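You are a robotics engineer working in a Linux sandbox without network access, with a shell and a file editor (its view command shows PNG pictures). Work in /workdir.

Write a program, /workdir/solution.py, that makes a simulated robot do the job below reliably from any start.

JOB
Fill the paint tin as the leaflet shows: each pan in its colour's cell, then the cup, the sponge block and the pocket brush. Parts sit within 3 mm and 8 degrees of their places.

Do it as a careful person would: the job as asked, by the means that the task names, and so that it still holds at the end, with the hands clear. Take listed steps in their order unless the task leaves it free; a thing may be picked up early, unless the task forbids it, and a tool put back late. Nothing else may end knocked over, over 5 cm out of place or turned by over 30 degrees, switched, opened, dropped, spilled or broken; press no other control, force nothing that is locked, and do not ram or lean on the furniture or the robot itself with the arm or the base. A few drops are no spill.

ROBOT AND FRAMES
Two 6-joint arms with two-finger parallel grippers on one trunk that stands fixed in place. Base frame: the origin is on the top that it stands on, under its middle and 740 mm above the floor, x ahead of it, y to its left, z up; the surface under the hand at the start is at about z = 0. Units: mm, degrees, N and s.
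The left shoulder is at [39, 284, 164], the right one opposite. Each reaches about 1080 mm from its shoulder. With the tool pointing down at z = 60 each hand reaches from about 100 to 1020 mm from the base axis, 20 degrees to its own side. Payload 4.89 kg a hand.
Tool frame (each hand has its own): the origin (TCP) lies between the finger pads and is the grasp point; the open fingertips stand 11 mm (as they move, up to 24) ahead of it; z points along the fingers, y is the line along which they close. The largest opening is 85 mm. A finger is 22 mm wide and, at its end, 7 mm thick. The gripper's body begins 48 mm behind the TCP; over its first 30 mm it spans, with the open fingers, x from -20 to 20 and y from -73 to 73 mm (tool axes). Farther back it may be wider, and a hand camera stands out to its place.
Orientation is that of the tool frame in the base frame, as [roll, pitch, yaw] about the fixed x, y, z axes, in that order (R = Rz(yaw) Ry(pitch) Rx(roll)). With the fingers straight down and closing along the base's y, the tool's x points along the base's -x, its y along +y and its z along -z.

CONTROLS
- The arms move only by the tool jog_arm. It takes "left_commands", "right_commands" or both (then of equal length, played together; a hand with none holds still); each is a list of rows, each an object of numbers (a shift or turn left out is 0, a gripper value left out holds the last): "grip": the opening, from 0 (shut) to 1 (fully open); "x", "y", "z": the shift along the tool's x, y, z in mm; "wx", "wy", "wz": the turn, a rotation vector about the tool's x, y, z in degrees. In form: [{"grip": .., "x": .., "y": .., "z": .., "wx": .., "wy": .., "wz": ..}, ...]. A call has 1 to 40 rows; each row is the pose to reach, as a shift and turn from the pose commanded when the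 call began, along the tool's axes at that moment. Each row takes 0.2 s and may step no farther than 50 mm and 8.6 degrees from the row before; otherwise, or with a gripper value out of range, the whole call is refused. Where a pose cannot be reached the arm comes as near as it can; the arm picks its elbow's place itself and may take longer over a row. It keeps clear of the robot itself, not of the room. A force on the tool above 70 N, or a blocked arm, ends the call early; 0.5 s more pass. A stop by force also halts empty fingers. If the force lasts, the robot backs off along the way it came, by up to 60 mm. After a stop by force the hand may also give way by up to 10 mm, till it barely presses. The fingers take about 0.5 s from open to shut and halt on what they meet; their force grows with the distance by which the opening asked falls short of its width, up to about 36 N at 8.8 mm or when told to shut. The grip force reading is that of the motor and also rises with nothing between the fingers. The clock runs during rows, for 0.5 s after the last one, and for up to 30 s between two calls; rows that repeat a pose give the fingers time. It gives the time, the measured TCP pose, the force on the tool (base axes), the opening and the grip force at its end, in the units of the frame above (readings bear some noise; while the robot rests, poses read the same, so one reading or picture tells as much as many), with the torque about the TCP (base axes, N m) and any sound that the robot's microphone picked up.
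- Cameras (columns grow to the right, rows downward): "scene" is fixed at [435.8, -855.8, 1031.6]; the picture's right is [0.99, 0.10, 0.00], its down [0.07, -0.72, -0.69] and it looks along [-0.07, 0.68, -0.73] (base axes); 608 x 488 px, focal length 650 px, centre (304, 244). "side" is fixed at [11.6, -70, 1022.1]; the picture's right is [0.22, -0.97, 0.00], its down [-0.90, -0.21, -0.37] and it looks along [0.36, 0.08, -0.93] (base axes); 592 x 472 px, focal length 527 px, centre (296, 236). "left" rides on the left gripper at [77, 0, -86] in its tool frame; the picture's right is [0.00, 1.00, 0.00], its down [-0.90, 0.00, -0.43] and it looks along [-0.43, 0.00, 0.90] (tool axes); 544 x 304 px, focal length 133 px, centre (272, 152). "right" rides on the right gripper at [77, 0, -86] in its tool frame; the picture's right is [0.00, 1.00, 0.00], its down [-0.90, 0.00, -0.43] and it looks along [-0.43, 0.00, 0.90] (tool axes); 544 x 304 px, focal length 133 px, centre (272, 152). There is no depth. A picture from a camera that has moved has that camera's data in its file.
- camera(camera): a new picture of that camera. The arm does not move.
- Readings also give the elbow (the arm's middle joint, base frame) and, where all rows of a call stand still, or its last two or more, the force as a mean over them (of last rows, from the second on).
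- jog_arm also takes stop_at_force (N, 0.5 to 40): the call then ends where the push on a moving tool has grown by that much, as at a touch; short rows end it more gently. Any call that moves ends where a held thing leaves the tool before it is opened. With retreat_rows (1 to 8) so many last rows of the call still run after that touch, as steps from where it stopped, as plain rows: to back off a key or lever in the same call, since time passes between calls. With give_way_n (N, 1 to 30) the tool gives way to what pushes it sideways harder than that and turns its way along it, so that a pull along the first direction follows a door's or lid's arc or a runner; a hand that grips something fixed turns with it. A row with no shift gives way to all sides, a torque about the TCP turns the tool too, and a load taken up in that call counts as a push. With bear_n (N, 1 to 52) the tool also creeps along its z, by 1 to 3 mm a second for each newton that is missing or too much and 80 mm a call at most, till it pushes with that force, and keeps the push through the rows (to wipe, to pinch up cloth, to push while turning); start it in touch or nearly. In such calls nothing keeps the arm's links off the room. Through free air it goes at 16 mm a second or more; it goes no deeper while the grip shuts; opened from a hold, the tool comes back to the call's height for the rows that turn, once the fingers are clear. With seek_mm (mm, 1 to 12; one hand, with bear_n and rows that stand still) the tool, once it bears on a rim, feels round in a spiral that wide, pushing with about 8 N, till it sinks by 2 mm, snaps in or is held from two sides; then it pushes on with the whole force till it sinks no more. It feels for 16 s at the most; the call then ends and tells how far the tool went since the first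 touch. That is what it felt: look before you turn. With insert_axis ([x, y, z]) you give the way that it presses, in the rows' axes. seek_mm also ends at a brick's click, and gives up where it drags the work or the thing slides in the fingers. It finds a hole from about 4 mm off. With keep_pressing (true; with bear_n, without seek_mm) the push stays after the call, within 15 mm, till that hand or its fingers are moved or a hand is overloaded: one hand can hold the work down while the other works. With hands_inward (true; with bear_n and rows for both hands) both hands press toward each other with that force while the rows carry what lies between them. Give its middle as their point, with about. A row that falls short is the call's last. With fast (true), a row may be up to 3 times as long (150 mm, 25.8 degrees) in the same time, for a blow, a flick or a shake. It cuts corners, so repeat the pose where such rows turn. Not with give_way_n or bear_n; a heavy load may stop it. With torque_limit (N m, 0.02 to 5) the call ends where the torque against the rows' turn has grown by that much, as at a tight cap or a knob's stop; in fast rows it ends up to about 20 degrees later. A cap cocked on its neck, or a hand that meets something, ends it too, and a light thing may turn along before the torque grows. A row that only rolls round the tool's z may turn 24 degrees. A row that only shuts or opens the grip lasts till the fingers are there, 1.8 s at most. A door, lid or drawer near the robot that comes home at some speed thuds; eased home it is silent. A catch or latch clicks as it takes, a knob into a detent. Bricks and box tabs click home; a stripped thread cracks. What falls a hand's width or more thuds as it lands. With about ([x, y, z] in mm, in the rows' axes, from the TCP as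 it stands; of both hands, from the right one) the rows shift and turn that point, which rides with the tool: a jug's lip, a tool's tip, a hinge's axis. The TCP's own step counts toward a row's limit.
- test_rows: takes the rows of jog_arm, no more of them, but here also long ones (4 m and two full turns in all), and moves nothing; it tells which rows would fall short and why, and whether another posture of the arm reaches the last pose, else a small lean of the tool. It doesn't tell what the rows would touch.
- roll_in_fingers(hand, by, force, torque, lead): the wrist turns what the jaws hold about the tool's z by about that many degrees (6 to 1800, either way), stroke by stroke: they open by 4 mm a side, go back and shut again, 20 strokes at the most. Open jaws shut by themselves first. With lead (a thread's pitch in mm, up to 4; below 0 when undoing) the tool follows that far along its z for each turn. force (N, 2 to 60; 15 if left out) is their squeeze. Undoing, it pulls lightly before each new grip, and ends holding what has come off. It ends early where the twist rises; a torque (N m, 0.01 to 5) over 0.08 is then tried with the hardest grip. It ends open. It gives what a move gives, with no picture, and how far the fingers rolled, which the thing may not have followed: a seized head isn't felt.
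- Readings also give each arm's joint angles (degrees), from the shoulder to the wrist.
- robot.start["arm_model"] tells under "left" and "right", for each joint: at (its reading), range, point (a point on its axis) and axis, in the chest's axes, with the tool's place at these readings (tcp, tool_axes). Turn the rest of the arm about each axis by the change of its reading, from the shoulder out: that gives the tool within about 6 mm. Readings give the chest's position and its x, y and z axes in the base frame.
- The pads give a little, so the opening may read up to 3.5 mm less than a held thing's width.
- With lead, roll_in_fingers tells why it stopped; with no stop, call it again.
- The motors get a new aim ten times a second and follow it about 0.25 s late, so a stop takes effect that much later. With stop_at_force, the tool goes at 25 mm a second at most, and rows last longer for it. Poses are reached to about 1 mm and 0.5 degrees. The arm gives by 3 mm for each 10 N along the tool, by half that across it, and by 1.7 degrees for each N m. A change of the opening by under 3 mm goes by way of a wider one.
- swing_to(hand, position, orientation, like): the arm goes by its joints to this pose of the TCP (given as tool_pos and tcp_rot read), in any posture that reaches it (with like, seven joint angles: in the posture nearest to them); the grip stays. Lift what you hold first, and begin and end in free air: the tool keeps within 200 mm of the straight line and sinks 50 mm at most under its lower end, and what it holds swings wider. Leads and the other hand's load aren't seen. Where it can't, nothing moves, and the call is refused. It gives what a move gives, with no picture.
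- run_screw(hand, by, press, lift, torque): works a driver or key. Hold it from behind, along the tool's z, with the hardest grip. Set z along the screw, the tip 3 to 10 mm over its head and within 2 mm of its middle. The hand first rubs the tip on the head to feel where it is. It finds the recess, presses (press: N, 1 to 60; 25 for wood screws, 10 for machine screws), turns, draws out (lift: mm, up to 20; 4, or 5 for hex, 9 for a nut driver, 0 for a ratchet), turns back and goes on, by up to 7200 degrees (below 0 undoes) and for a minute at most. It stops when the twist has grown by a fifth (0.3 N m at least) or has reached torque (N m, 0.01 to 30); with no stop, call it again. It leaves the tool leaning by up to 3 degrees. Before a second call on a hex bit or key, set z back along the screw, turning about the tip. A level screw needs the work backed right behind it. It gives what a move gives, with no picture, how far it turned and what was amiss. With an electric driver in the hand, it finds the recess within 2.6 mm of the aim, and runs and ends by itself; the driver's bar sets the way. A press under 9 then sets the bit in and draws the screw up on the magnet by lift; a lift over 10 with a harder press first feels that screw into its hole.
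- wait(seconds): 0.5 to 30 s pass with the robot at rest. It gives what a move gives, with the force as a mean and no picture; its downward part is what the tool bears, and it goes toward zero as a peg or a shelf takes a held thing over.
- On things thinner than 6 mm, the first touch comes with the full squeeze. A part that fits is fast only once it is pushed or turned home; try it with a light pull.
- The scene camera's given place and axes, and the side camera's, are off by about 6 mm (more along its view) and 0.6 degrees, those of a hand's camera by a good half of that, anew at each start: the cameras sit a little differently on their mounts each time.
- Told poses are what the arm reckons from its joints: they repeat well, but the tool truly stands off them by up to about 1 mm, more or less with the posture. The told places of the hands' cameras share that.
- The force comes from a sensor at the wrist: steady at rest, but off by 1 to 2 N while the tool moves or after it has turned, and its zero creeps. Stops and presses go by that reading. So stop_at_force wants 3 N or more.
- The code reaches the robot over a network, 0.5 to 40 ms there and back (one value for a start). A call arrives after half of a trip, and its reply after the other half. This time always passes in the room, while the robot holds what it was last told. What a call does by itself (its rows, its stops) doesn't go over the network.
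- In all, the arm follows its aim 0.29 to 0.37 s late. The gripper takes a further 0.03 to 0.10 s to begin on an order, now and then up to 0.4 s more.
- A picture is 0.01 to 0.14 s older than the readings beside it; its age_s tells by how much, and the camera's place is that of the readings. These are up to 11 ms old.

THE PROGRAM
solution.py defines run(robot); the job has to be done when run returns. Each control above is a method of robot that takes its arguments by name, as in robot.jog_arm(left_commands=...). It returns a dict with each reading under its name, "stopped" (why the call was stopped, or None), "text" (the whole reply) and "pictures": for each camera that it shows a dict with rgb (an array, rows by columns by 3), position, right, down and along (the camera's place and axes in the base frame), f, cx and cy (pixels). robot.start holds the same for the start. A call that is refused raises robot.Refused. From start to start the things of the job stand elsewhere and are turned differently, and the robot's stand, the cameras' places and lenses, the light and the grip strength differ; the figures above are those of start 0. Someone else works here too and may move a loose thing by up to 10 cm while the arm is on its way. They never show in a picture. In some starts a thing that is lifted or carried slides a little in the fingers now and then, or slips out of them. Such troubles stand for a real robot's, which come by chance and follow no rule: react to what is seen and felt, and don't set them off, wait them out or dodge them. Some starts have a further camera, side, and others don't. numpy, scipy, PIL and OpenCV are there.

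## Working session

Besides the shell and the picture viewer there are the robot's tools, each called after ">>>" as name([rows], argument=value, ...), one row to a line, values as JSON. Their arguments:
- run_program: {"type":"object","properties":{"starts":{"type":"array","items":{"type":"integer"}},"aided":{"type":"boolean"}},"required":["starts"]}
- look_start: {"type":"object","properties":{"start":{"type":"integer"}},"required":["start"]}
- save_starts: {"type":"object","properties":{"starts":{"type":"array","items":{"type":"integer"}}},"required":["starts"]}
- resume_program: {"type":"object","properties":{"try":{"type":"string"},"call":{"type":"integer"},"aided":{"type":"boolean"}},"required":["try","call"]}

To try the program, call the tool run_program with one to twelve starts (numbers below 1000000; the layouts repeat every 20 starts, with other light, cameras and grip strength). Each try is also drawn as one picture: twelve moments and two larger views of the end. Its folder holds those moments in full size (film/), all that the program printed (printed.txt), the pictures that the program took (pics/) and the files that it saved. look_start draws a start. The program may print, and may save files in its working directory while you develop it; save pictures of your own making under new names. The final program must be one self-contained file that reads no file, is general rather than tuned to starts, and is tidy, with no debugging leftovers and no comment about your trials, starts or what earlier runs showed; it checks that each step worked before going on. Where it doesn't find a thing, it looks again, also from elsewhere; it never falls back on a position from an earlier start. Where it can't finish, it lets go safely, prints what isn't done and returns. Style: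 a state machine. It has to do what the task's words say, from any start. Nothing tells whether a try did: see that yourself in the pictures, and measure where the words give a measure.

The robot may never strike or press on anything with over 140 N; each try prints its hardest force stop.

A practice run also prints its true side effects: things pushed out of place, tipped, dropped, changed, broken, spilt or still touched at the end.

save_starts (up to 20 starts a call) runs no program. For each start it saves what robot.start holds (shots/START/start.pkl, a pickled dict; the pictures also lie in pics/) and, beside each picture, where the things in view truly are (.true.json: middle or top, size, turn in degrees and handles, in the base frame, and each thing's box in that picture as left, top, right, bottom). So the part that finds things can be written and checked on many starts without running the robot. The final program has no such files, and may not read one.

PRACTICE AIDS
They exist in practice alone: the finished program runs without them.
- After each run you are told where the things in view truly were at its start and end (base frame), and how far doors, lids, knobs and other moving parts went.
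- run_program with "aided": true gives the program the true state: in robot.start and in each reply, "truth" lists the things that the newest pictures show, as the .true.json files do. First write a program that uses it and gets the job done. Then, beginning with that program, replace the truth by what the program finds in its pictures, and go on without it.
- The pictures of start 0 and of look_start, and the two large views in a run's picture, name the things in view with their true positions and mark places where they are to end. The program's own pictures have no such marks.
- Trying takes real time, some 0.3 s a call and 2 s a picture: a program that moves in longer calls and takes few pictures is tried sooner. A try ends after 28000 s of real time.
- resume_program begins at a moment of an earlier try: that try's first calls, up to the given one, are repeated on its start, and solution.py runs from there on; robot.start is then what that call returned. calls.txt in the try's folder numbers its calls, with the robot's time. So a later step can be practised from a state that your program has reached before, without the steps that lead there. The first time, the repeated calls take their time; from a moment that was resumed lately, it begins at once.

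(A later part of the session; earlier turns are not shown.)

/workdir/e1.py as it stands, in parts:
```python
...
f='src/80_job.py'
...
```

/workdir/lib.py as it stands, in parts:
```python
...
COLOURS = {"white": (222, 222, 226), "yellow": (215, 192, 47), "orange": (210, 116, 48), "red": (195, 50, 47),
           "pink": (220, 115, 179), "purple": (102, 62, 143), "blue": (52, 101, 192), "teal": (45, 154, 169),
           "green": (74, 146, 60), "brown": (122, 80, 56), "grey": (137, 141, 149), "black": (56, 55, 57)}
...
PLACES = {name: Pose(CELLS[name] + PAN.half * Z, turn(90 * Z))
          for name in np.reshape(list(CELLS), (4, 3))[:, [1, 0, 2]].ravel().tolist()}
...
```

View /workdir/runs/027_start325/film.png

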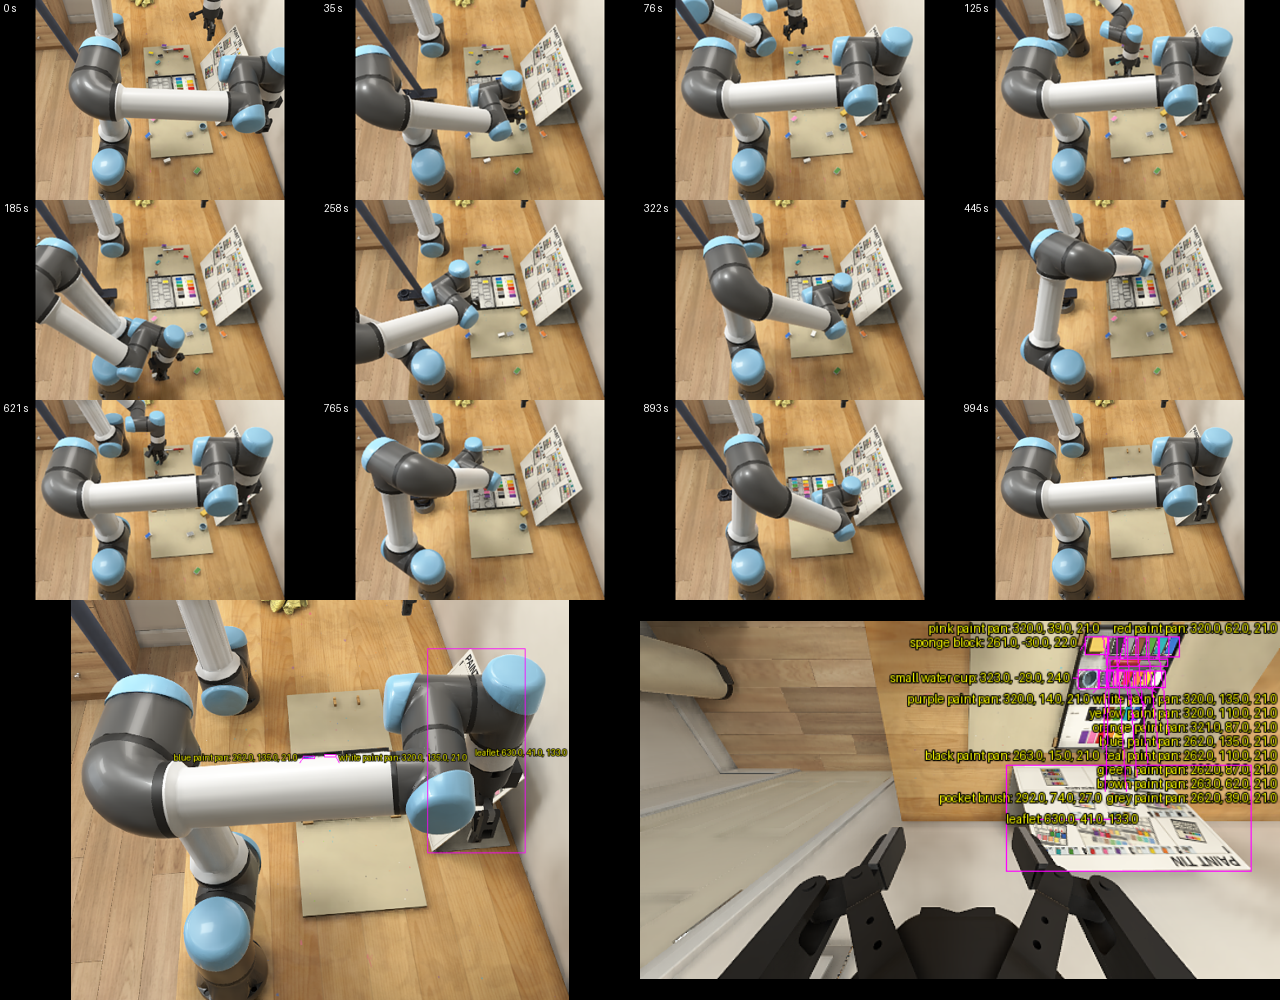

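>>> run_program(starts=[403,430,459,475,494], aided=false)

```text
start 403: the program ran to its end; ended at 701 s after 656 calls; force stops 0; side effects: none; picture: runs/028_start403/film.png
truly, at the start (base frame, mm): white paint pan middle [545.0, -247.0, 8.0], turned 28.0 degrees; yellow paint pan middle [210.0, 277.0, 15.0], turned 131.0 degrees; orange paint pan middle [310.0, -205.0, 17.0], turned 149.0 degrees; red paint pan middle [287.0, 361.0, 17.0], turned 48.0 degrees; pink paint pan middle [377.0, -369.0, 8.0], turned 83.0 degrees; purple paint pan middle [426.0, 189.0, 17.0], turned -91.0 degrees; blue paint pan middle [243.0, -86.0, 17.0], turned 81.0 degrees; teal paint pan middle [372.0, 427.0, 12.0], turned -154.0 degrees; green paint pan middle [262.0, -158.0, 17.0], turned 83.0 degrees; brown paint pan middle [529.0, 440.0, 8.0], turned -95.0 degrees; grey paint pan middle [305.0, -255.0, 17.0], turned -171.0 degrees; black paint pan middle [330.0, 199.0, 17.0], turned -20.0 degrees; small water cup middle [545.0, -342.0, 11.0], turned -101.0 degrees; sponge block middle [223.0, -223.0, 18.0], turned 83.0 degrees; pocket brush middle [390.0, 359.0, 23.0], turned 90.0 degrees; leaflet middle [619.0, 50.0, 133.0], turned -88.0 degrees
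truly, at the end (base frame, mm): white paint pan middle [320.0, 137.0, 21.0], turned 90.0 degrees; yellow paint pan middle [320.0, 112.0, 21.0], turned -90.0 degrees; orange paint pan middle [321.0, 89.0, 21.0], turned -90.0 degrees; red paint pan middle [321.0, 64.0, 21.0], turned -90.0 degrees; pink paint pan middle [321.0, 41.0, 21.0], turned 90.0 degrees; purple paint pan middle [321.0, 16.0, 21.0], turned -90.0 degrees; blue paint pan middle [262.0, 137.0, 21.0], turned 90.0 degrees; teal paint pan middle [263.0, 112.0, 21.0], turned 90.0 degrees; green paint pan middle [262.0, 88.0, 21.0], turned 90.0 degrees; brown paint pan middle [262.0, 64.0, 21.0], turned 90.0 degrees; grey paint pan middle [263.0, 41.0, 21.0], turned -90.0 degrees; black paint pan middle [262.0, 16.0, 21.0], turned -90.0 degrees; small water cup middle [323.0, -27.0, 24.0], turned 3.0 degrees; sponge block middle [261.0, -28.0, 22.0], turned 90.0 degrees; pocket brush middle [291.0, 76.0, 27.0], turned 0.0 degrees; leaflet middle [619.0, 50.0, 133.0], turned -88.0 degrees
truly, parts that move: paint tin lid turns from 0 (shut) to 180 (open) degrees: 180 at the start, 180 to 180 on the way, 180 at the end
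carry (teal): the fingers are 8.4 mm apart and don't hold it
The tin is filled.

start 430: the program ran to its end; ended at 1000 s after 940 calls; force stops 0; side effects: none; picture: runs/028_start430/film.png
truly, at the start (base frame, mm): white paint pan middle [390.0, -346.0, 8.0], turned -41.0 degrees; yellow paint pan middle [331.0, 470.0, 8.0], turned -9.0 degrees; orange paint pan middle [209.0, -99.0, 15.0], turned -128.0 degrees; red paint pan middle [406.0, 430.0, 10.0], turned -162.0 degrees; pink paint pan middle [312.0, -87.0, 17.0], turned -99.0 degrees; purple paint pan middle [459.0, 403.0, 17.0], turned -133.0 degrees; blue paint pan middle [464.0, -105.0, 17.0], turned 161.0 degrees; teal paint pan middle [503.0, 336.0, 14.0], turned 134.0 degrees; green paint pan middle [262.0, -114.0, 17.0], turned 58.0 degrees; brown paint pan middle [278.0, 391.0, 17.0], turned 178.0 degrees; grey paint pan middle [233.0, -201.0, 17.0], turned -21.0 degrees; black paint pan middle [461.0, 182.0, 17.0], turned -111.0 degrees; small water cup middle [295.0, -292.0, 20.0], turned 175.0 degrees; sponge block middle [468.0, -327.0, 13.0], turned -173.0 degrees; pocket brush middle [390.0, 359.0, 23.0], turned 90.0 degrees; leaflet middle [629.0, 26.0, 133.0], turned -90.0 degrees
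truly, at the end (base frame, mm): white paint pan middle [320.0, 135.0, 21.0], turned 90.0 degrees; yellow paint pan middle [320.0, 111.0, 21.0], turned -90.0 degrees; orange paint pan middle [320.0, 88.0, 21.0], turned -90.0 degrees; red paint pan middle [320.0, 63.0, 21.0], turned -90.0 degrees; pink paint pan middle [320.0, 40.0, 21.0], turned -90.0 degrees; purple paint pan middle [320.0, 15.0, 21.0], turned 90.0 degrees; blue paint pan middle [262.0, 136.0, 21.0], turned -90.0 degrees; teal paint pan middle [262.0, 111.0, 21.0], turned -90.0 degrees; green paint pan middle [262.0, 87.0, 21.0], turned 89.0 degrees; brown paint pan middle [262.0, 63.0, 21.0], turned 90.0 degrees; grey paint pan middle [262.0, 39.0, 21.0], turned -90.0 degrees; black paint pan middle [262.0, 15.0, 21.0], turned 91.0 degrees; small water cup middle [323.0, -28.0, 24.0], turned -103.0 degrees; sponge block middle [260.0, -29.0, 22.0], turned -90.0 degrees; pocket brush middle [291.0, 74.0, 27.0], turned 0.0 degrees; leaflet middle [629.0, 26.0, 133.0], turned -90.0 degrees
truly, parts that move: paint tin lid turns from 0 (shut) to 180 (open) degrees: 180 at the start, 180 to 180 on the way, 180 at the end
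carry (white): the fingers are 19.6 mm apart and don't hold it
carry (teal): the fingers are 8.4 mm apart and don't hold it
The tin is filled.

start 459: the program ran to its end; ended at 771 s after 665 calls; force stops 0; side effects: none; picture: runs/028_start459/film.png
truly, at the start (base frame, mm): white paint pan middle [301.0, -259.0, 17.0], turned -166.0 degrees; yellow paint pan middle [368.0, 188.0, 17.0], turned 165.0 degrees; orange paint pan middle [181.0, -138.0, 17.0], turned 152.0 degrees; red paint pan middle [277.0, 248.0, 17.0], turned 87.0 degrees; pink paint pan middle [239.0, -153.0, 17.0], turned -67.0 degrees; purple paint pan middle [268.0, 146.0, 17.0], turned 5.0 degrees; blue paint pan middle [359.0, -133.0, 17.0], turned -16.0 degrees; teal paint pan middle [244.0, 201.0, 17.0], turned 61.0 degrees; green paint pan middle [379.0, -295.0, 17.0], turned -66.0 degrees; brown paint pan middle [420.0, 355.0, 17.0], turned 101.0 degrees; grey paint pan middle [219.0, -338.0, 17.0], turned -154.0 degrees; black paint pan middle [250.0, 289.0, 17.0], turned 2.0 degrees; small water cup middle [181.0, -216.0, 20.0], turned 55.0 degrees; sponge block middle [508.0, -357.0, 9.0], turned -34.0 degrees; pocket brush middle [340.0, 309.0, 23.0], turned 90.0 degrees; leaflet middle [576.0, -9.0, 133.0], turned -89.0 degrees
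truly, at the end (base frame, mm): white paint pan middle [270.0, 86.0, 21.0], turned -90.0 degrees; yellow paint pan middle [269.0, 62.0, 21.0], turned -90.0 degrees; orange paint pan middle [270.0, 38.0, 21.0], turned -90.0 degrees; red paint pan middle [269.0, 14.0, 21.0], turned 90.0 degrees; pink paint pan middle [270.0, -10.0, 21.0], turned -90.0 degrees; purple paint pan middle [269.0, -34.0, 21.0], turned -90.0 degrees; blue paint pan middle [212.0, 87.0, 21.0], turned 90.0 degrees; teal paint pan middle [212.0, 62.0, 21.0], turned 90.0 degrees; green paint pan middle [212.0, 38.0, 21.0], turned 90.0 degrees; brown paint pan middle [211.0, 14.0, 21.0], turned -90.0 degrees; grey paint pan middle [212.0, -10.0, 21.0], turned -90.0 degrees; black paint pan middle [211.0, -34.0, 21.0], turned -90.0 degrees; small water cup middle [272.0, -78.0, 24.0], turned 64.0 degrees; sponge block middle [209.0, -77.0, 22.0], turned 90.0 degrees; pocket brush middle [241.0, 26.0, 28.0], turned 0.0 degrees; leaflet middle [576.0, -9.0, 133.0], turned -89.0 degrees
truly, parts that move: paint tin lid turns from 0 (shut) to 180 (open) degrees: 180 at the start, 180 to 180 on the way, 180 at the end
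The tin is filled.

start 475: the program ran to its end; ended at 712 s after 641 calls; force stops 0; side effects: none; picture: runs/028_start475/film.png
truly, at the start (base frame, mm): white paint pan middle [263.0, -270.0, 17.0], turned 95.0 degrees; yellow paint pan middle [385.0, 417.0, 14.0], turned 141.0 degrees; orange paint pan middle [465.0, -250.0, 17.0], turned -79.0 degrees; red paint pan middle [434.0, 295.0, 17.0], turned 89.0 degrees; pink paint pan middle [409.0, -351.0, 8.0], turned -103.0 degrees; purple paint pan middle [262.0, 339.0, 17.0], turned -23.0 degrees; blue paint pan middle [352.0, -361.0, 8.0], turned -135.0 degrees; teal paint pan middle [334.0, 314.0, 17.0], turned -137.0 degrees; green paint pan middle [474.0, -315.0, 15.0], turned 159.0 degrees; brown paint pan middle [221.0, 199.0, 17.0], turned 98.0 degrees; grey paint pan middle [394.0, -208.0, 17.0], turned 4.0 degrees; black paint pan middle [526.0, 387.0, 8.0], turned 1.0 degrees; small water cup middle [322.0, -116.0, 20.0], turned 0.0 degrees; sponge block middle [220.0, -191.0, 18.0], turned 77.0 degrees; pocket brush middle [390.0, 359.0, 23.0], turned 90.0 degrees; leaflet middle [620.0, 41.0, 133.0], turned -91.0 degrees
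truly, at the end (base frame, mm): white paint pan middle [319.0, 135.0, 21.0], turned 90.0 degrees; yellow paint pan middle [319.0, 112.0, 21.0], turned -90.0 degrees; orange paint pan middle [319.0, 88.0, 21.0], turned 90.0 degrees; red paint pan middle [319.0, 64.0, 21.0], turned -90.0 degrees; pink paint pan middle [319.0, 40.0, 21.0], turned -90.0 degrees; purple paint pan middle [320.0, 16.0, 21.0], turned -90.0 degrees; blue paint pan middle [261.0, 136.0, 21.0], turned -90.0 degrees; teal paint pan middle [262.0, 112.0, 21.0], turned -90.0 degrees; green paint pan middle [261.0, 88.0, 21.0], turned 90.0 degrees; brown paint pan middle [261.0, 63.0, 21.0], turned 90.0 degrees; grey paint pan middle [261.0, 40.0, 21.0], turned -90.0 degrees; black paint pan middle [261.0, 16.0, 21.0], turned -90.0 degrees; small water cup middle [322.0, -28.0, 24.0], turned 61.0 degrees; sponge block middle [259.0, -29.0, 22.0], turned 90.0 degrees; pocket brush middle [291.0, 76.0, 27.0], turned 0.0 degrees; leaflet middle [620.0, 41.0, 133.0], turned -91.0 degrees
truly, parts that move: paint tin lid turns from 0 (shut) to 180 (open) degrees: 180 at the start, 180 to 180 on the way, 180 at the end
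The tin is filled.

start 494: the program ran to its end; ended at 913 s after 799 calls; force stops 0; side effects: none; picture: runs/028_start494/film.png
truly, at the start (base frame, mm): white paint pan middle [466.0, -132.0, 10.0], turned 89.0 degrees; yellow paint pan middle [315.0, 301.0, 17.0], turned 104.0 degrees; orange paint pan middle [367.0, -121.0, 17.0], turned 3.0 degrees; red paint pan middle [191.0, 249.0, 17.0], turned -16.0 degrees; pink paint pan middle [296.0, -141.0, 17.0], turned -75.0 degrees; purple paint pan middle [232.0, 402.0, 17.0], turned 37.0 degrees; blue paint pan middle [370.0, 231.0, 17.0], turned -39.0 degrees; teal paint pan middle [306.0, 490.0, 8.0], turned -157.0 degrees; green paint pan middle [173.0, -186.0, 17.0], turned -180.0 degrees; brown paint pan middle [281.0, 548.0, 8.0], turned 166.0 degrees; grey paint pan middle [297.0, -269.0, 13.0], turned -24.0 degrees; black paint pan middle [277.0, 372.0, 17.0], turned -78.0 degrees; small water cup middle [335.0, -69.0, 20.0], turned 134.0 degrees; sponge block middle [515.0, -198.0, 9.0], turned -134.0 degrees; pocket brush middle [340.0, 409.0, 23.0], turned 90.0 degrees; leaflet middle [570.0, 100.0, 133.0], turned -90.0 degrees
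truly, at the end (base frame, mm): white paint pan middle [270.0, 186.0, 21.0], turned -90.0 degrees; yellow paint pan middle [270.0, 161.0, 21.0], turned 90.0 degrees; orange paint pan middle [270.0, 138.0, 21.0], turned 90.0 degrees; red paint pan middle [270.0, 114.0, 21.0], turned -90.0 degrees; pink paint pan middle [270.0, 90.0, 21.0], turned -90.0 degrees; purple paint pan middle [270.0, 65.0, 21.0], turned -90.0 degrees; blue paint pan middle [212.0, 185.0, 21.0], turned -91.0 degrees; teal paint pan middle [212.0, 161.0, 21.0], turned 90.0 degrees; green paint pan middle [212.0, 137.0, 21.0], turned -90.0 degrees; brown paint pan middle [212.0, 114.0, 21.0], turned 90.0 degrees; grey paint pan middle [212.0, 90.0, 21.0], turned -90.0 degrees; black paint pan middle [212.0, 65.0, 21.0], turned -90.0 degrees; small water cup middle [272.0, 22.0, 24.0], turned -169.0 degrees; sponge block middle [210.0, 22.0, 22.0], turned -90.0 degrees; pocket brush middle [241.0, 126.0, 27.0], turned 0.0 degrees; leaflet middle [570.0, 100.0, 133.0], turned -90.0 degrees
truly, parts that move: paint tin lid turns from 0 (shut) to 180 (open) degrees: 180 at the start, 180 to 180 on the way, 180 at the end
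carry (purple): the fingers are 8.8 mm apart and don't hold it
The tin is filled.
```

```bash
cd /workdir && cat > measure.py <<'E'
import numpy as np, sys
from lib import *
ENDS = {
304:"270 187 -90;270 163 -90;270 139 90;270 115 -90;270 90 90;270 67 90;212 187 -90;212 163 90;212 139 90;212 115 90;212 91 -90;212 67 -90;272 23 0;210 23 91;241 127 0",
325:"320 135 -90;320 110 90;321 87 90;320 62 -90;320 39 90;320 14 90;262 135 -90;262 110 90;262 87 -90;263 62 -90;262 39 -90;263 15 90;323 -29 0;261 -30 -90;292 74 0",
352:"269 85 -90;269 61 90;269 37 -90;269 13 90;269 -10 -90;269 -34 90;211 86 -90;212 61 -90;211 37 90;211 13 -90;212 -11 90;211 -34 -90;271 -79 0;209 -79 90;241 26 0",
366:"320 186 -90;320 162 90;320 138 90;320 114 90;320 89 90;320 66 -90;263 185 90;262 161 -90;262 137 90;262 113 -90;262 89 -90;262 66 -90;323 21 0;261 21 -90;291 125 0",
387:"270 -14 -90;270 -38 -90;270 -62 90;270 -86 -90;270 -110 90;270 -134 -90;212 -14 -90;212 -39 90;212 -62 -90;212 -86 -90;212 -110 -90;212 -134 90;273 -178 0;211 -178 -90;241 -74 0",
403:"320 137 90;320 112 -90;321 89 -90;321 64 -90;321 41 90;321 16 -90;262 137 90;263 112 90;262 88 90;262 64 90;263 41 -90;262 16 -90;323 -27 0;261 -28 90;291 76 0",
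430:"320 135 90;320 111 -90;320 88 -90;320 63 -90;320 40 -90;320 15 90;262 136 -90;262 111 -90;262 87 89;262 63 90;262 39 -90;262 15 91;323 -28 0;260 -29 -90;291 74 0",
459:"270 86 -90;269 62 -90;270 38 -90;269 14 90;270 -10 -90;269 -34 -90;212 87 90;212 62 90;212 38 90;211 14 -90;212 -10 -90;211 -34 -90;272 -78 0;209 -77 90;241 26 0",
475:"319 135 90;319 112 -90;319 88 90;319 64 -90;319 40 -90;320 16 -90;261 136 -90;262 112 -90;261 88 90;261 63 90;261 40 -90;261 16 -90;322 -28 0;259 -29 90;291 76 0",
494:"270 186 -90;270 161 90;270 138 90;270 114 -90;270 90 -90;270 65 -90;212 185 -91;212 161 90;212 137 -90;212 114 90;212 90 -90;212 65 -90;272 22 0;210 22 -90;241 126 0"}
names=list(COLOURS)+['cup','sponge block','brush']; P=np.array([PLACES[n].p[:2] for n in names])
for s,t in ENDS.items():
    E=np.array([r.split() for r in t.split(';')],float); o=(E[:12,:2]-P[:12]).mean(0); d=np.linalg.norm(E[:,:2]-P-o,axis=1)
    yaw=np.abs((E[:,2]+45)%90-45)
    print(s,'tin at',o.round(1),'worst',d.max().round(1),names[d.argmax()],'brush',d[-1].round(1),'turn',yaw.max())
E
python3 measure.py; python3 - <<'E'
import cv2,glob,numpy as np,re
ims=[]
for d in ('027_start352','028_start459'):
    fs=sorted(glob.glob(f'/workdir/runs/{d}/pics/*.png'),key=lambda f:int(f.split('/')[-1].split('_')[0]))
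    ims.append(np.hstack([cv2.resize(cv2.imread(f)[0:200,132:412],None,fx=2.2,fy=2.2,interpolation=cv2.INTER_CUBIC) for f in (fs[-2],fs[-5])]))
cv2.imwrite('/workdir/v/a.png',np.vstack(ims))
E
```

```text
304 tin at [240.9 101.2] worst 0.9 pink brush 0.2 turn 1.0
325 tin at [291.1  48.8] worst 1.2 brush brush 1.2 turn 0.0
352 tin at [240.   -0.4] worst 1.0 brush brush 1.0 turn 0.0
366 tin at [291.   99.8] worst 1.1 sponge block brush 0.8 turn 0.0
387 tin at [240.9 -99.8] worst 0.9 sponge block brush 0.2 turn 0.0
403 tin at [291.4  50.7] worst 0.8 sponge block brush 0.8 turn 0.0
430 tin at [290.9  49.5] worst 1.5 brush brush 1.5 turn 1.0
459 tin at [240.5   0.3] worst 1.0 blue brush 0.6 turn 0.0
475 tin at [290.   50.1] worst 1.1 sponge block brush 1.0 turn 0.0
494 tin at [240.9  99.8] worst 0.6 cup brush 0.3 turn 1.0
```

View /workdir/v/a.png

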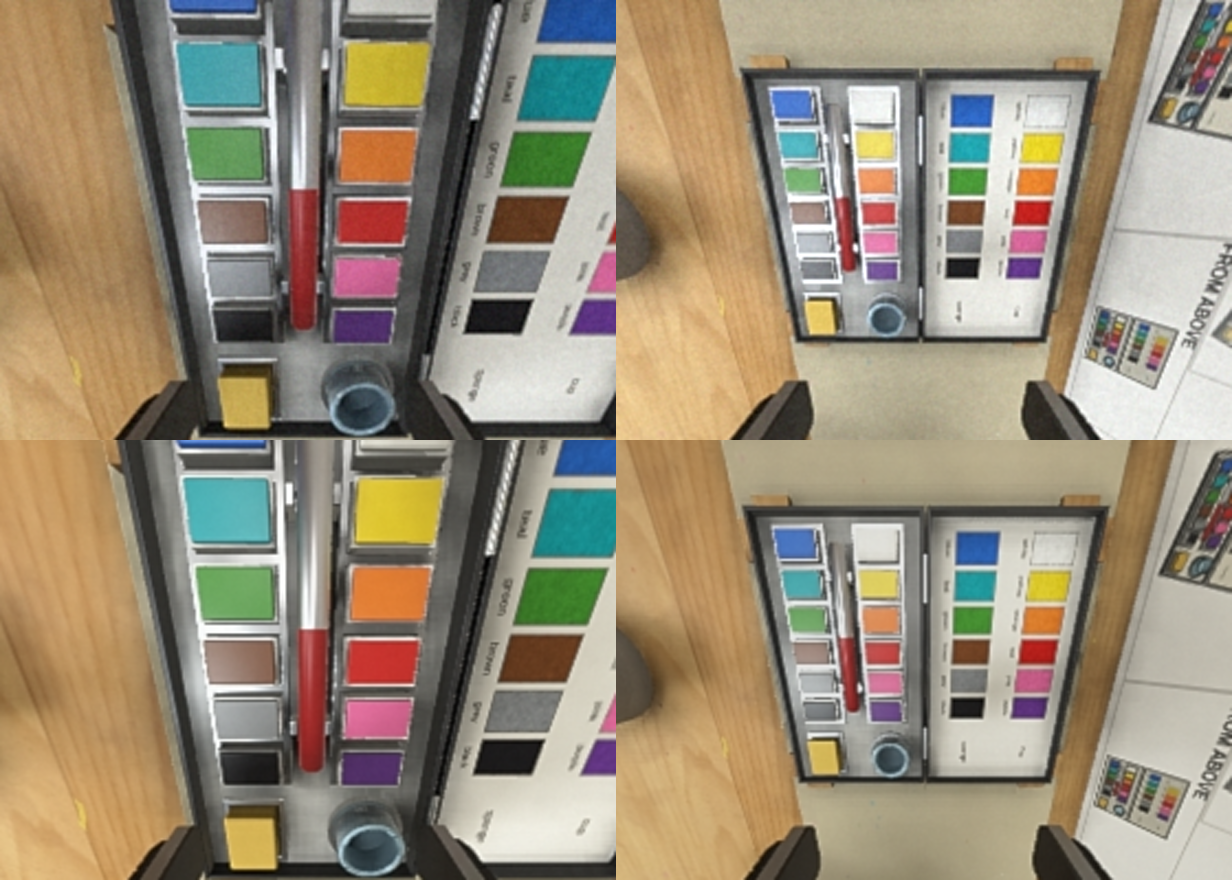

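>>> run_program(starts=[500,521,542,568,589], aided=false)

```text
start 500: the program ran to its end; ended at 901 s after 777 calls; force stops 0; side effects: none; picture: runs/029_start500/film.png
truly, at the start (base frame, mm): white paint pan middle [509.0, -286.0, 12.0], turned 124.0 degrees; yellow paint pan middle [481.0, 400.0, 17.0], turned 124.0 degrees; orange paint pan middle [427.0, -333.0, 10.0], turned -53.0 degrees; red paint pan middle [528.0, 323.0, 8.0], turned -120.0 degrees; pink paint pan middle [412.0, -168.0, 17.0], turned -114.0 degrees; purple paint pan middle [392.0, 308.0, 17.0], turned 130.0 degrees; blue paint pan middle [481.0, -177.0, 17.0], turned 39.0 degrees; teal paint pan middle [246.0, 286.0, 17.0], turned -135.0 degrees; green paint pan middle [350.0, -127.0, 17.0], turned -19.0 degrees; brown paint pan middle [426.0, 433.0, 10.0], turned 105.0 degrees; grey paint pan middle [209.0, -204.0, 14.0], turned 91.0 degrees; black paint pan middle [209.0, 186.0, 14.0], turned 119.0 degrees; small water cup middle [307.0, -302.0, 20.0], turned 172.0 degrees; sponge block middle [455.0, -235.0, 18.0], turned 97.0 degrees; pocket brush middle [390.0, 359.0, 23.0], turned 90.0 degrees; leaflet middle [628.0, 32.0, 133.0], turned -90.0 degrees
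truly, at the end (base frame, mm): white paint pan middle [319.0, 136.0, 21.0], turned -90.0 degrees; yellow paint pan middle [320.0, 113.0, 21.0], turned 90.0 degrees; orange paint pan middle [319.0, 88.0, 21.0], turned -90.0 degrees; red paint pan middle [320.0, 64.0, 21.0], turned 90.0 degrees; pink paint pan middle [319.0, 40.0, 21.0], turned -90.0 degrees; purple paint pan middle [319.0, 16.0, 21.0], turned 90.0 degrees; blue paint pan middle [261.0, 137.0, 21.0], turned 90.0 degrees; teal paint pan middle [262.0, 113.0, 21.0], turned -90.0 degrees; green paint pan middle [261.0, 88.0, 21.0], turned 90.0 degrees; brown paint pan middle [262.0, 64.0, 21.0], turned 90.0 degrees; grey paint pan middle [262.0, 40.0, 21.0], turned 90.0 degrees; black paint pan middle [262.0, 17.0, 21.0], turned 90.0 degrees; small water cup middle [321.0, -27.0, 24.0], turned -114.0 degrees; sponge block middle [259.0, -27.0, 22.0], turned -89.0 degrees; pocket brush middle [291.0, 77.0, 27.0], turned 0.0 degrees; leaflet middle [628.0, 32.0, 133.0], turned -90.0 degrees
truly, parts that move: paint tin lid turns from 0 (shut) to 180 (open) degrees: 180 at the start, 180 to 180 on the way, 180 at the end
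The tin is filled.

start 521: the program ran to its end; ended at 820 s after 732 calls; force stops 0; side effects: none; picture: runs/029_start521/film.png
truly, at the start (base frame, mm): white paint pan middle [268.0, -170.0, 17.0], turned -120.0 degrees; yellow paint pan middle [479.0, 282.0, 17.0], turned -174.0 degrees; orange paint pan middle [193.0, -161.0, 10.0], turned 10.0 degrees; red paint pan middle [359.0, 140.0, 17.0], turned -8.0 degrees; pink paint pan middle [491.0, -358.0, 17.0], turned -24.0 degrees; purple paint pan middle [531.0, 278.0, 8.0], turned -126.0 degrees; blue paint pan middle [431.0, -198.0, 17.0], turned -2.0 degrees; teal paint pan middle [393.0, 189.0, 17.0], turned -32.0 degrees; green paint pan middle [239.0, -241.0, 17.0], turned 12.0 degrees; brown paint pan middle [426.0, 399.0, 8.0], turned 143.0 degrees; grey paint pan middle [493.0, -238.0, 17.0], turned -38.0 degrees; black paint pan middle [317.0, 165.0, 17.0], turned -63.0 degrees; small water cup middle [350.0, -301.0, 20.0], turned -21.0 degrees; sponge block middle [338.0, -194.0, 18.0], turned 120.0 degrees; pocket brush middle [390.0, 309.0, 23.0], turned 90.0 degrees; leaflet middle [621.0, 24.0, 133.0], turned -87.0 degrees
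truly, at the end (base frame, mm): white paint pan middle [321.0, 85.0, 21.0], turned -90.0 degrees; yellow paint pan middle [320.0, 62.0, 21.0], turned 90.0 degrees; orange paint pan middle [321.0, 37.0, 21.0], turned -89.0 degrees; red paint pan middle [320.0, 13.0, 21.0], turned -90.0 degrees; pink paint pan middle [321.0, -10.0, 21.0], turned -90.0 degrees; purple paint pan middle [320.0, -34.0, 21.0], turned -90.0 degrees; blue paint pan middle [263.0, 85.0, 21.0], turned 90.0 degrees; teal paint pan middle [263.0, 62.0, 21.0], turned -90.0 degrees; green paint pan middle [263.0, 37.0, 21.0], turned 90.0 degrees; brown paint pan middle [262.0, 14.0, 21.0], turned 90.0 degrees; grey paint pan middle [263.0, -11.0, 21.0], turned -90.0 degrees; black paint pan middle [262.0, -34.0, 21.0], turned -90.0 degrees; small water cup middle [323.0, -79.0, 24.0], turned 78.0 degrees; sponge block middle [260.0, -78.0, 22.0], turned -90.0 degrees; pocket brush middle [291.0, 26.0, 27.0], turned 0.0 degrees; leaflet middle [621.0, 24.0, 133.0], turned -87.0 degrees
truly, parts that move: paint tin lid turns from 0 (shut) to 180 (open) degrees: 180 at the start, 180 to 180 on the way, 180 at the end
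The tin is filled.

start 542: the program ran to its end; ended at 815 s after 753 calls; force stops 0; side effects: none; picture: runs/029_start542/film.png
truly, at the start (base frame, mm): white paint pan middle [273.0, -233.0, 17.0], turned -111.0 degrees; yellow paint pan middle [472.0, 272.0, 17.0], turned 31.0 degrees; orange paint pan middle [494.0, -231.0, 17.0], turned -115.0 degrees; red paint pan middle [355.0, 466.0, 14.0], turned -39.0 degrees; pink paint pan middle [230.0, -68.0, 17.0], turned -62.0 degrees; purple paint pan middle [374.0, 253.0, 17.0], turned 14.0 degrees; blue paint pan middle [491.0, -94.0, 17.0], turned -109.0 degrees; teal paint pan middle [221.0, 299.0, 17.0], turned -167.0 degrees; green paint pan middle [442.0, -199.0, 17.0], turned 122.0 degrees; brown paint pan middle [487.0, 380.0, 17.0], turned 39.0 degrees; grey paint pan middle [340.0, -139.0, 17.0], turned -108.0 degrees; black paint pan middle [234.0, 362.0, 17.0], turned -73.0 degrees; small water cup middle [419.0, -253.0, 20.0], turned -153.0 degrees; sponge block middle [323.0, -53.0, 18.0], turned 151.0 degrees; pocket brush middle [390.0, 409.0, 23.0], turned 90.0 degrees; leaflet middle [624.0, 112.0, 133.0], turned -90.0 degrees
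truly, at the end (base frame, mm): white paint pan middle [320.0, 187.0, 21.0], turned -90.0 degrees; yellow paint pan middle [320.0, 163.0, 21.0], turned 90.0 degrees; orange paint pan middle [320.0, 139.0, 21.0], turned -90.0 degrees; red paint pan middle [320.0, 114.0, 21.0], turned 90.0 degrees; pink paint pan middle [319.0, 90.0, 21.0], turned -90.0 degrees; purple paint pan middle [319.0, 66.0, 21.0], turned -90.0 degrees; blue paint pan middle [261.0, 187.0, 21.0], turned -90.0 degrees; teal paint pan middle [262.0, 162.0, 21.0], turned -90.0 degrees; green paint pan middle [261.0, 139.0, 21.0], turned -90.0 degrees; brown paint pan middle [261.0, 114.0, 21.0], turned -89.0 degrees; grey paint pan middle [262.0, 91.0, 21.0], turned -90.0 degrees; black paint pan middle [262.0, 67.0, 21.0], turned -90.0 degrees; small water cup middle [321.0, 23.0, 24.0], turned -60.0 degrees; sponge block middle [259.0, 23.0, 22.0], turned -89.0 degrees; pocket brush middle [290.0, 128.0, 27.0], turned 0.0 degrees; leaflet middle [624.0, 112.0, 133.0], turned -90.0 degrees
truly, parts that move: paint tin lid turns from 0 (shut) to 180 (open) degrees: 180 at the start, 180 to 180 on the way, 180 at the end
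The tin is filled.

start 568: the program ran to its end; ended at 1052 s after 940 calls; force stops 0; side effects: none; picture: runs/029_start568/film.png
truly, at the start (base frame, mm): white paint pan middle [492.0, -297.0, 17.0], turned 39.0 degrees; yellow paint pan middle [461.0, 436.0, 8.0], turned -163.0 degrees; orange paint pan middle [440.0, -203.0, 17.0], turned 159.0 degrees; red paint pan middle [430.0, 213.0, 17.0], turned 7.0 degrees; pink paint pan middle [292.0, -338.0, 8.0], turned 83.0 degrees; purple paint pan middle [493.0, 308.0, 17.0], turned 125.0 degrees; blue paint pan middle [402.0, -330.0, 10.0], turned -2.0 degrees; teal paint pan middle [426.0, 320.0, 17.0], turned 61.0 degrees; green paint pan middle [222.0, -102.0, 17.0], turned -160.0 degrees; brown paint pan middle [485.0, 357.0, 17.0], turned -80.0 degrees; grey paint pan middle [380.0, -164.0, 17.0], turned -105.0 degrees; black paint pan middle [248.0, 267.0, 17.0], turned 7.0 degrees; small water cup middle [235.0, -190.0, 20.0], turned 111.0 degrees; sponge block middle [506.0, -238.0, 14.0], turned 80.0 degrees; pocket brush middle [390.0, 359.0, 23.0], turned 90.0 degrees; leaflet middle [617.0, 49.0, 133.0], turned -93.0 degrees
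truly, at the end (base frame, mm): white paint pan middle [320.0, 136.0, 21.0], turned 90.0 degrees; yellow paint pan middle [320.0, 112.0, 21.0], turned -90.0 degrees; orange paint pan middle [320.0, 89.0, 21.0], turned -90.0 degrees; red paint pan middle [320.0, 64.0, 21.0], turned -89.0 degrees; pink paint pan middle [320.0, 41.0, 21.0], turned -90.0 degrees; purple paint pan middle [321.0, 16.0, 21.0], turned 90.0 degrees; blue paint pan middle [262.0, 137.0, 21.0], turned 90.0 degrees; teal paint pan middle [263.0, 112.0, 21.0], turned -90.0 degrees; green paint pan middle [262.0, 89.0, 21.0], turned -90.0 degrees; brown paint pan middle [263.0, 64.0, 21.0], turned -90.0 degrees; grey paint pan middle [263.0, 41.0, 21.0], turned -90.0 degrees; black paint pan middle [263.0, 17.0, 21.0], turned 90.0 degrees; small water cup middle [323.0, -27.0, 24.0], turned -172.0 degrees; sponge block middle [261.0, -28.0, 22.0], turned 90.0 degrees; pocket brush middle [292.0, 76.0, 27.0], turned 0.0 degrees; leaflet middle [617.0, 49.0, 133.0], turned -93.0 degrees
truly, parts that move: paint tin lid turns from 0 (shut) to 180 (open) degrees: 180 at the start, 180 to 180 on the way, 180 at the end
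carry (yellow): the fingers are 9.6 mm apart and don't hold it
carry (yellow): the fingers are 20.5 mm apart and don't hold it
carry (yellow): the fingers are 8.9 mm apart and don't hold it
The tin is filled.

start 589: the program ran to its end; ended at 740 s after 642 calls; force stops 0; side effects: none; picture: runs/029_start589/film.png
truly, at the start (base frame, mm): white paint pan middle [312.0, -369.0, 8.0], turned 32.0 degrees; yellow paint pan middle [519.0, 287.0, 8.0], turned 173.0 degrees; orange paint pan middle [366.0, -286.0, 17.0], turned -84.0 degrees; red paint pan middle [284.0, 276.0, 17.0], turned -100.0 degrees; pink paint pan middle [398.0, -171.0, 17.0], turned -32.0 degrees; purple paint pan middle [432.0, 240.0, 17.0], turned -124.0 degrees; blue paint pan middle [533.0, -227.0, 8.0], turned -176.0 degrees; teal paint pan middle [384.0, 186.0, 17.0], turned -174.0 degrees; green paint pan middle [281.0, -285.0, 17.0], turned -136.0 degrees; brown paint pan middle [398.0, 409.0, 17.0], turned -120.0 degrees; grey paint pan middle [360.0, -100.0, 17.0], turned 32.0 degrees; black paint pan middle [334.0, 315.0, 17.0], turned -112.0 degrees; small water cup middle [429.0, -323.0, 16.0], turned -71.0 degrees; sponge block middle [283.0, -125.0, 18.0], turned 163.0 degrees; pocket brush middle [390.0, 359.0, 23.0], turned 90.0 degrees; leaflet middle [625.0, 28.0, 133.0], turned -89.0 degrees
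truly, at the end (base frame, mm): white paint pan middle [319.0, 136.0, 21.0], turned 90.0 degrees; yellow paint pan middle [320.0, 112.0, 21.0], turned 90.0 degrees; orange paint pan middle [320.0, 87.0, 21.0], turned 90.0 degrees; red paint pan middle [320.0, 64.0, 21.0], turned 91.0 degrees; pink paint pan middle [319.0, 40.0, 21.0], turned -90.0 degrees; purple paint pan middle [320.0, 16.0, 21.0], turned 90.0 degrees; blue paint pan middle [261.0, 136.0, 21.0], turned -90.0 degrees; teal paint pan middle [262.0, 112.0, 21.0], turned -90.0 degrees; green paint pan middle [262.0, 87.0, 21.0], turned -90.0 degrees; brown paint pan middle [262.0, 63.0, 21.0], turned 90.0 degrees; grey paint pan middle [261.0, 39.0, 21.0], turned 90.0 degrees; black paint pan middle [262.0, 16.0, 21.0], turned 91.0 degrees; small water cup middle [322.0, -28.0, 24.0], turned 100.0 degrees; sponge block middle [259.0, -28.0, 22.0], turned -90.0 degrees; pocket brush middle [291.0, 76.0, 27.0], turned 0.0 degrees; leaflet middle [625.0, 28.0, 133.0], turned -89.0 degrees
truly, parts that move: paint tin lid turns from 0 (shut) to 180 (open) degrees: 180 at the start, 180 to 180 on the way, 180 at the end
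The tin is filled.
```

```bash
cd /workdir; cmp solution.py clean_027.py && echo same; wc solution.py; cat measure.py | head -60
```

```text
same
  2028  12378 101525 solution.py
import numpy as np, sys
from lib import *
ENDS = {
304:"270 187 -90;270 163 -90;270 139 90;270 115 -90;270 90 90;270 67 90;212 187 -90;212 163 90;212 139 90;212 115 90;212 91 -90;212 67 -90;272 23 0;210 23 91;241 127 0",
325:"320 135 -90;320 110 90;321 87 90;320 62 -90;320 39 90;320 14 90;262 135 -90;262 110 90;262 87 -90;263 62 -90;262 39 -90;263 15 90;323 -29 0;261 -30 -90;292 74 0",
352:"269 85 -90;269 61 90;269 37 -90;269 13 90;269 -10 -90;269 -34 90;211 86 -90;212 61 -90;211 37 90;211 13 -90;212 -11 90;211 -34 -90;271 -79 0;209 -79 90;241 26 0",
366:"320 186 -90;320 162 90;320 138 90;320 114 90;320 89 90;320 66 -90;263 185 90;262 161 -90;262 137 90;262 113 -90;262 89 -90;262 66 -90;323 21 0;261 21 -90;291 125 0",
387:"270 -14 -90;270 -38 -90;270 -62 90;270 -86 -90;270 -110 90;270 -134 -90;212 -14 -90;212 -39 90;212 -62 -90;212 -86 -90;212 -110 -90;212 -134 90;273 -178 0;211 -178 -90;241 -74 0",
403:"320 137 90;320 112 -90;321 89 -90;321 64 -90;321 41 90;321 16 -90;262 137 90;263 112 90;262 88 90;262 64 90;263 41 -90;262 16 -90;323 -27 0;261 -28 90;291 76 0",
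430:"320 135 90;320 111 -90;320 88 -90;320 63 -90;320 40 -90;320 15 90;262 136 -90;262 111 -90;262 87 89;262 63 90;262 39 -90;262 15 91;323 -28 0;260 -29 -90;291 74 0",
459:"270 86 -90;269 62 -90;270 38 -90;269 14 90;270 -10 -90;269 -34 -90;212 87 90;212 62 90;212 38 90;211 14 -90;212 -10 -90;211 -34 -90;272 -78 0;209 -77 90;241 26 0",
475:"319 135 90;319 112 -90;319 88 90;319 64 -90;319 40 -90;320 16 -90;261 136 -90;262 112 -90;261 88 90;261 63 90;261 40 -90;261 16 -90;322 -28 0;259 -29 90;291 76 0",
494:"270 186 -90;270 161 90;270 138 90;270 114 -90;270 90 -90;270 65 -90;212 185 -91;212 161 90;212 137 -90;212 114 90;212 90 -90;212 65 -90;272 22 0;210 22 -90;241 126 0"}
names=list(COLOURS)+['cup','sponge block','brush']; P=np.array([PLACES[n].p[:2] for n in names])
for s,t in ENDS.items():
    E=np.array([r.split() for r in t.split(';')],float); o=(E[:12,:2]-P[:12]).mean(0); d=np.linalg.norm(E[:,:2]-P-o,axis=1)
    yaw=np.abs((E[:,2]+45)%90-45)
    print(s,'tin at',o.round(1),'worst',d.max().round(1),names[d.argmax()],'brush',d[-1].round(1),'turn',yaw.max())
```

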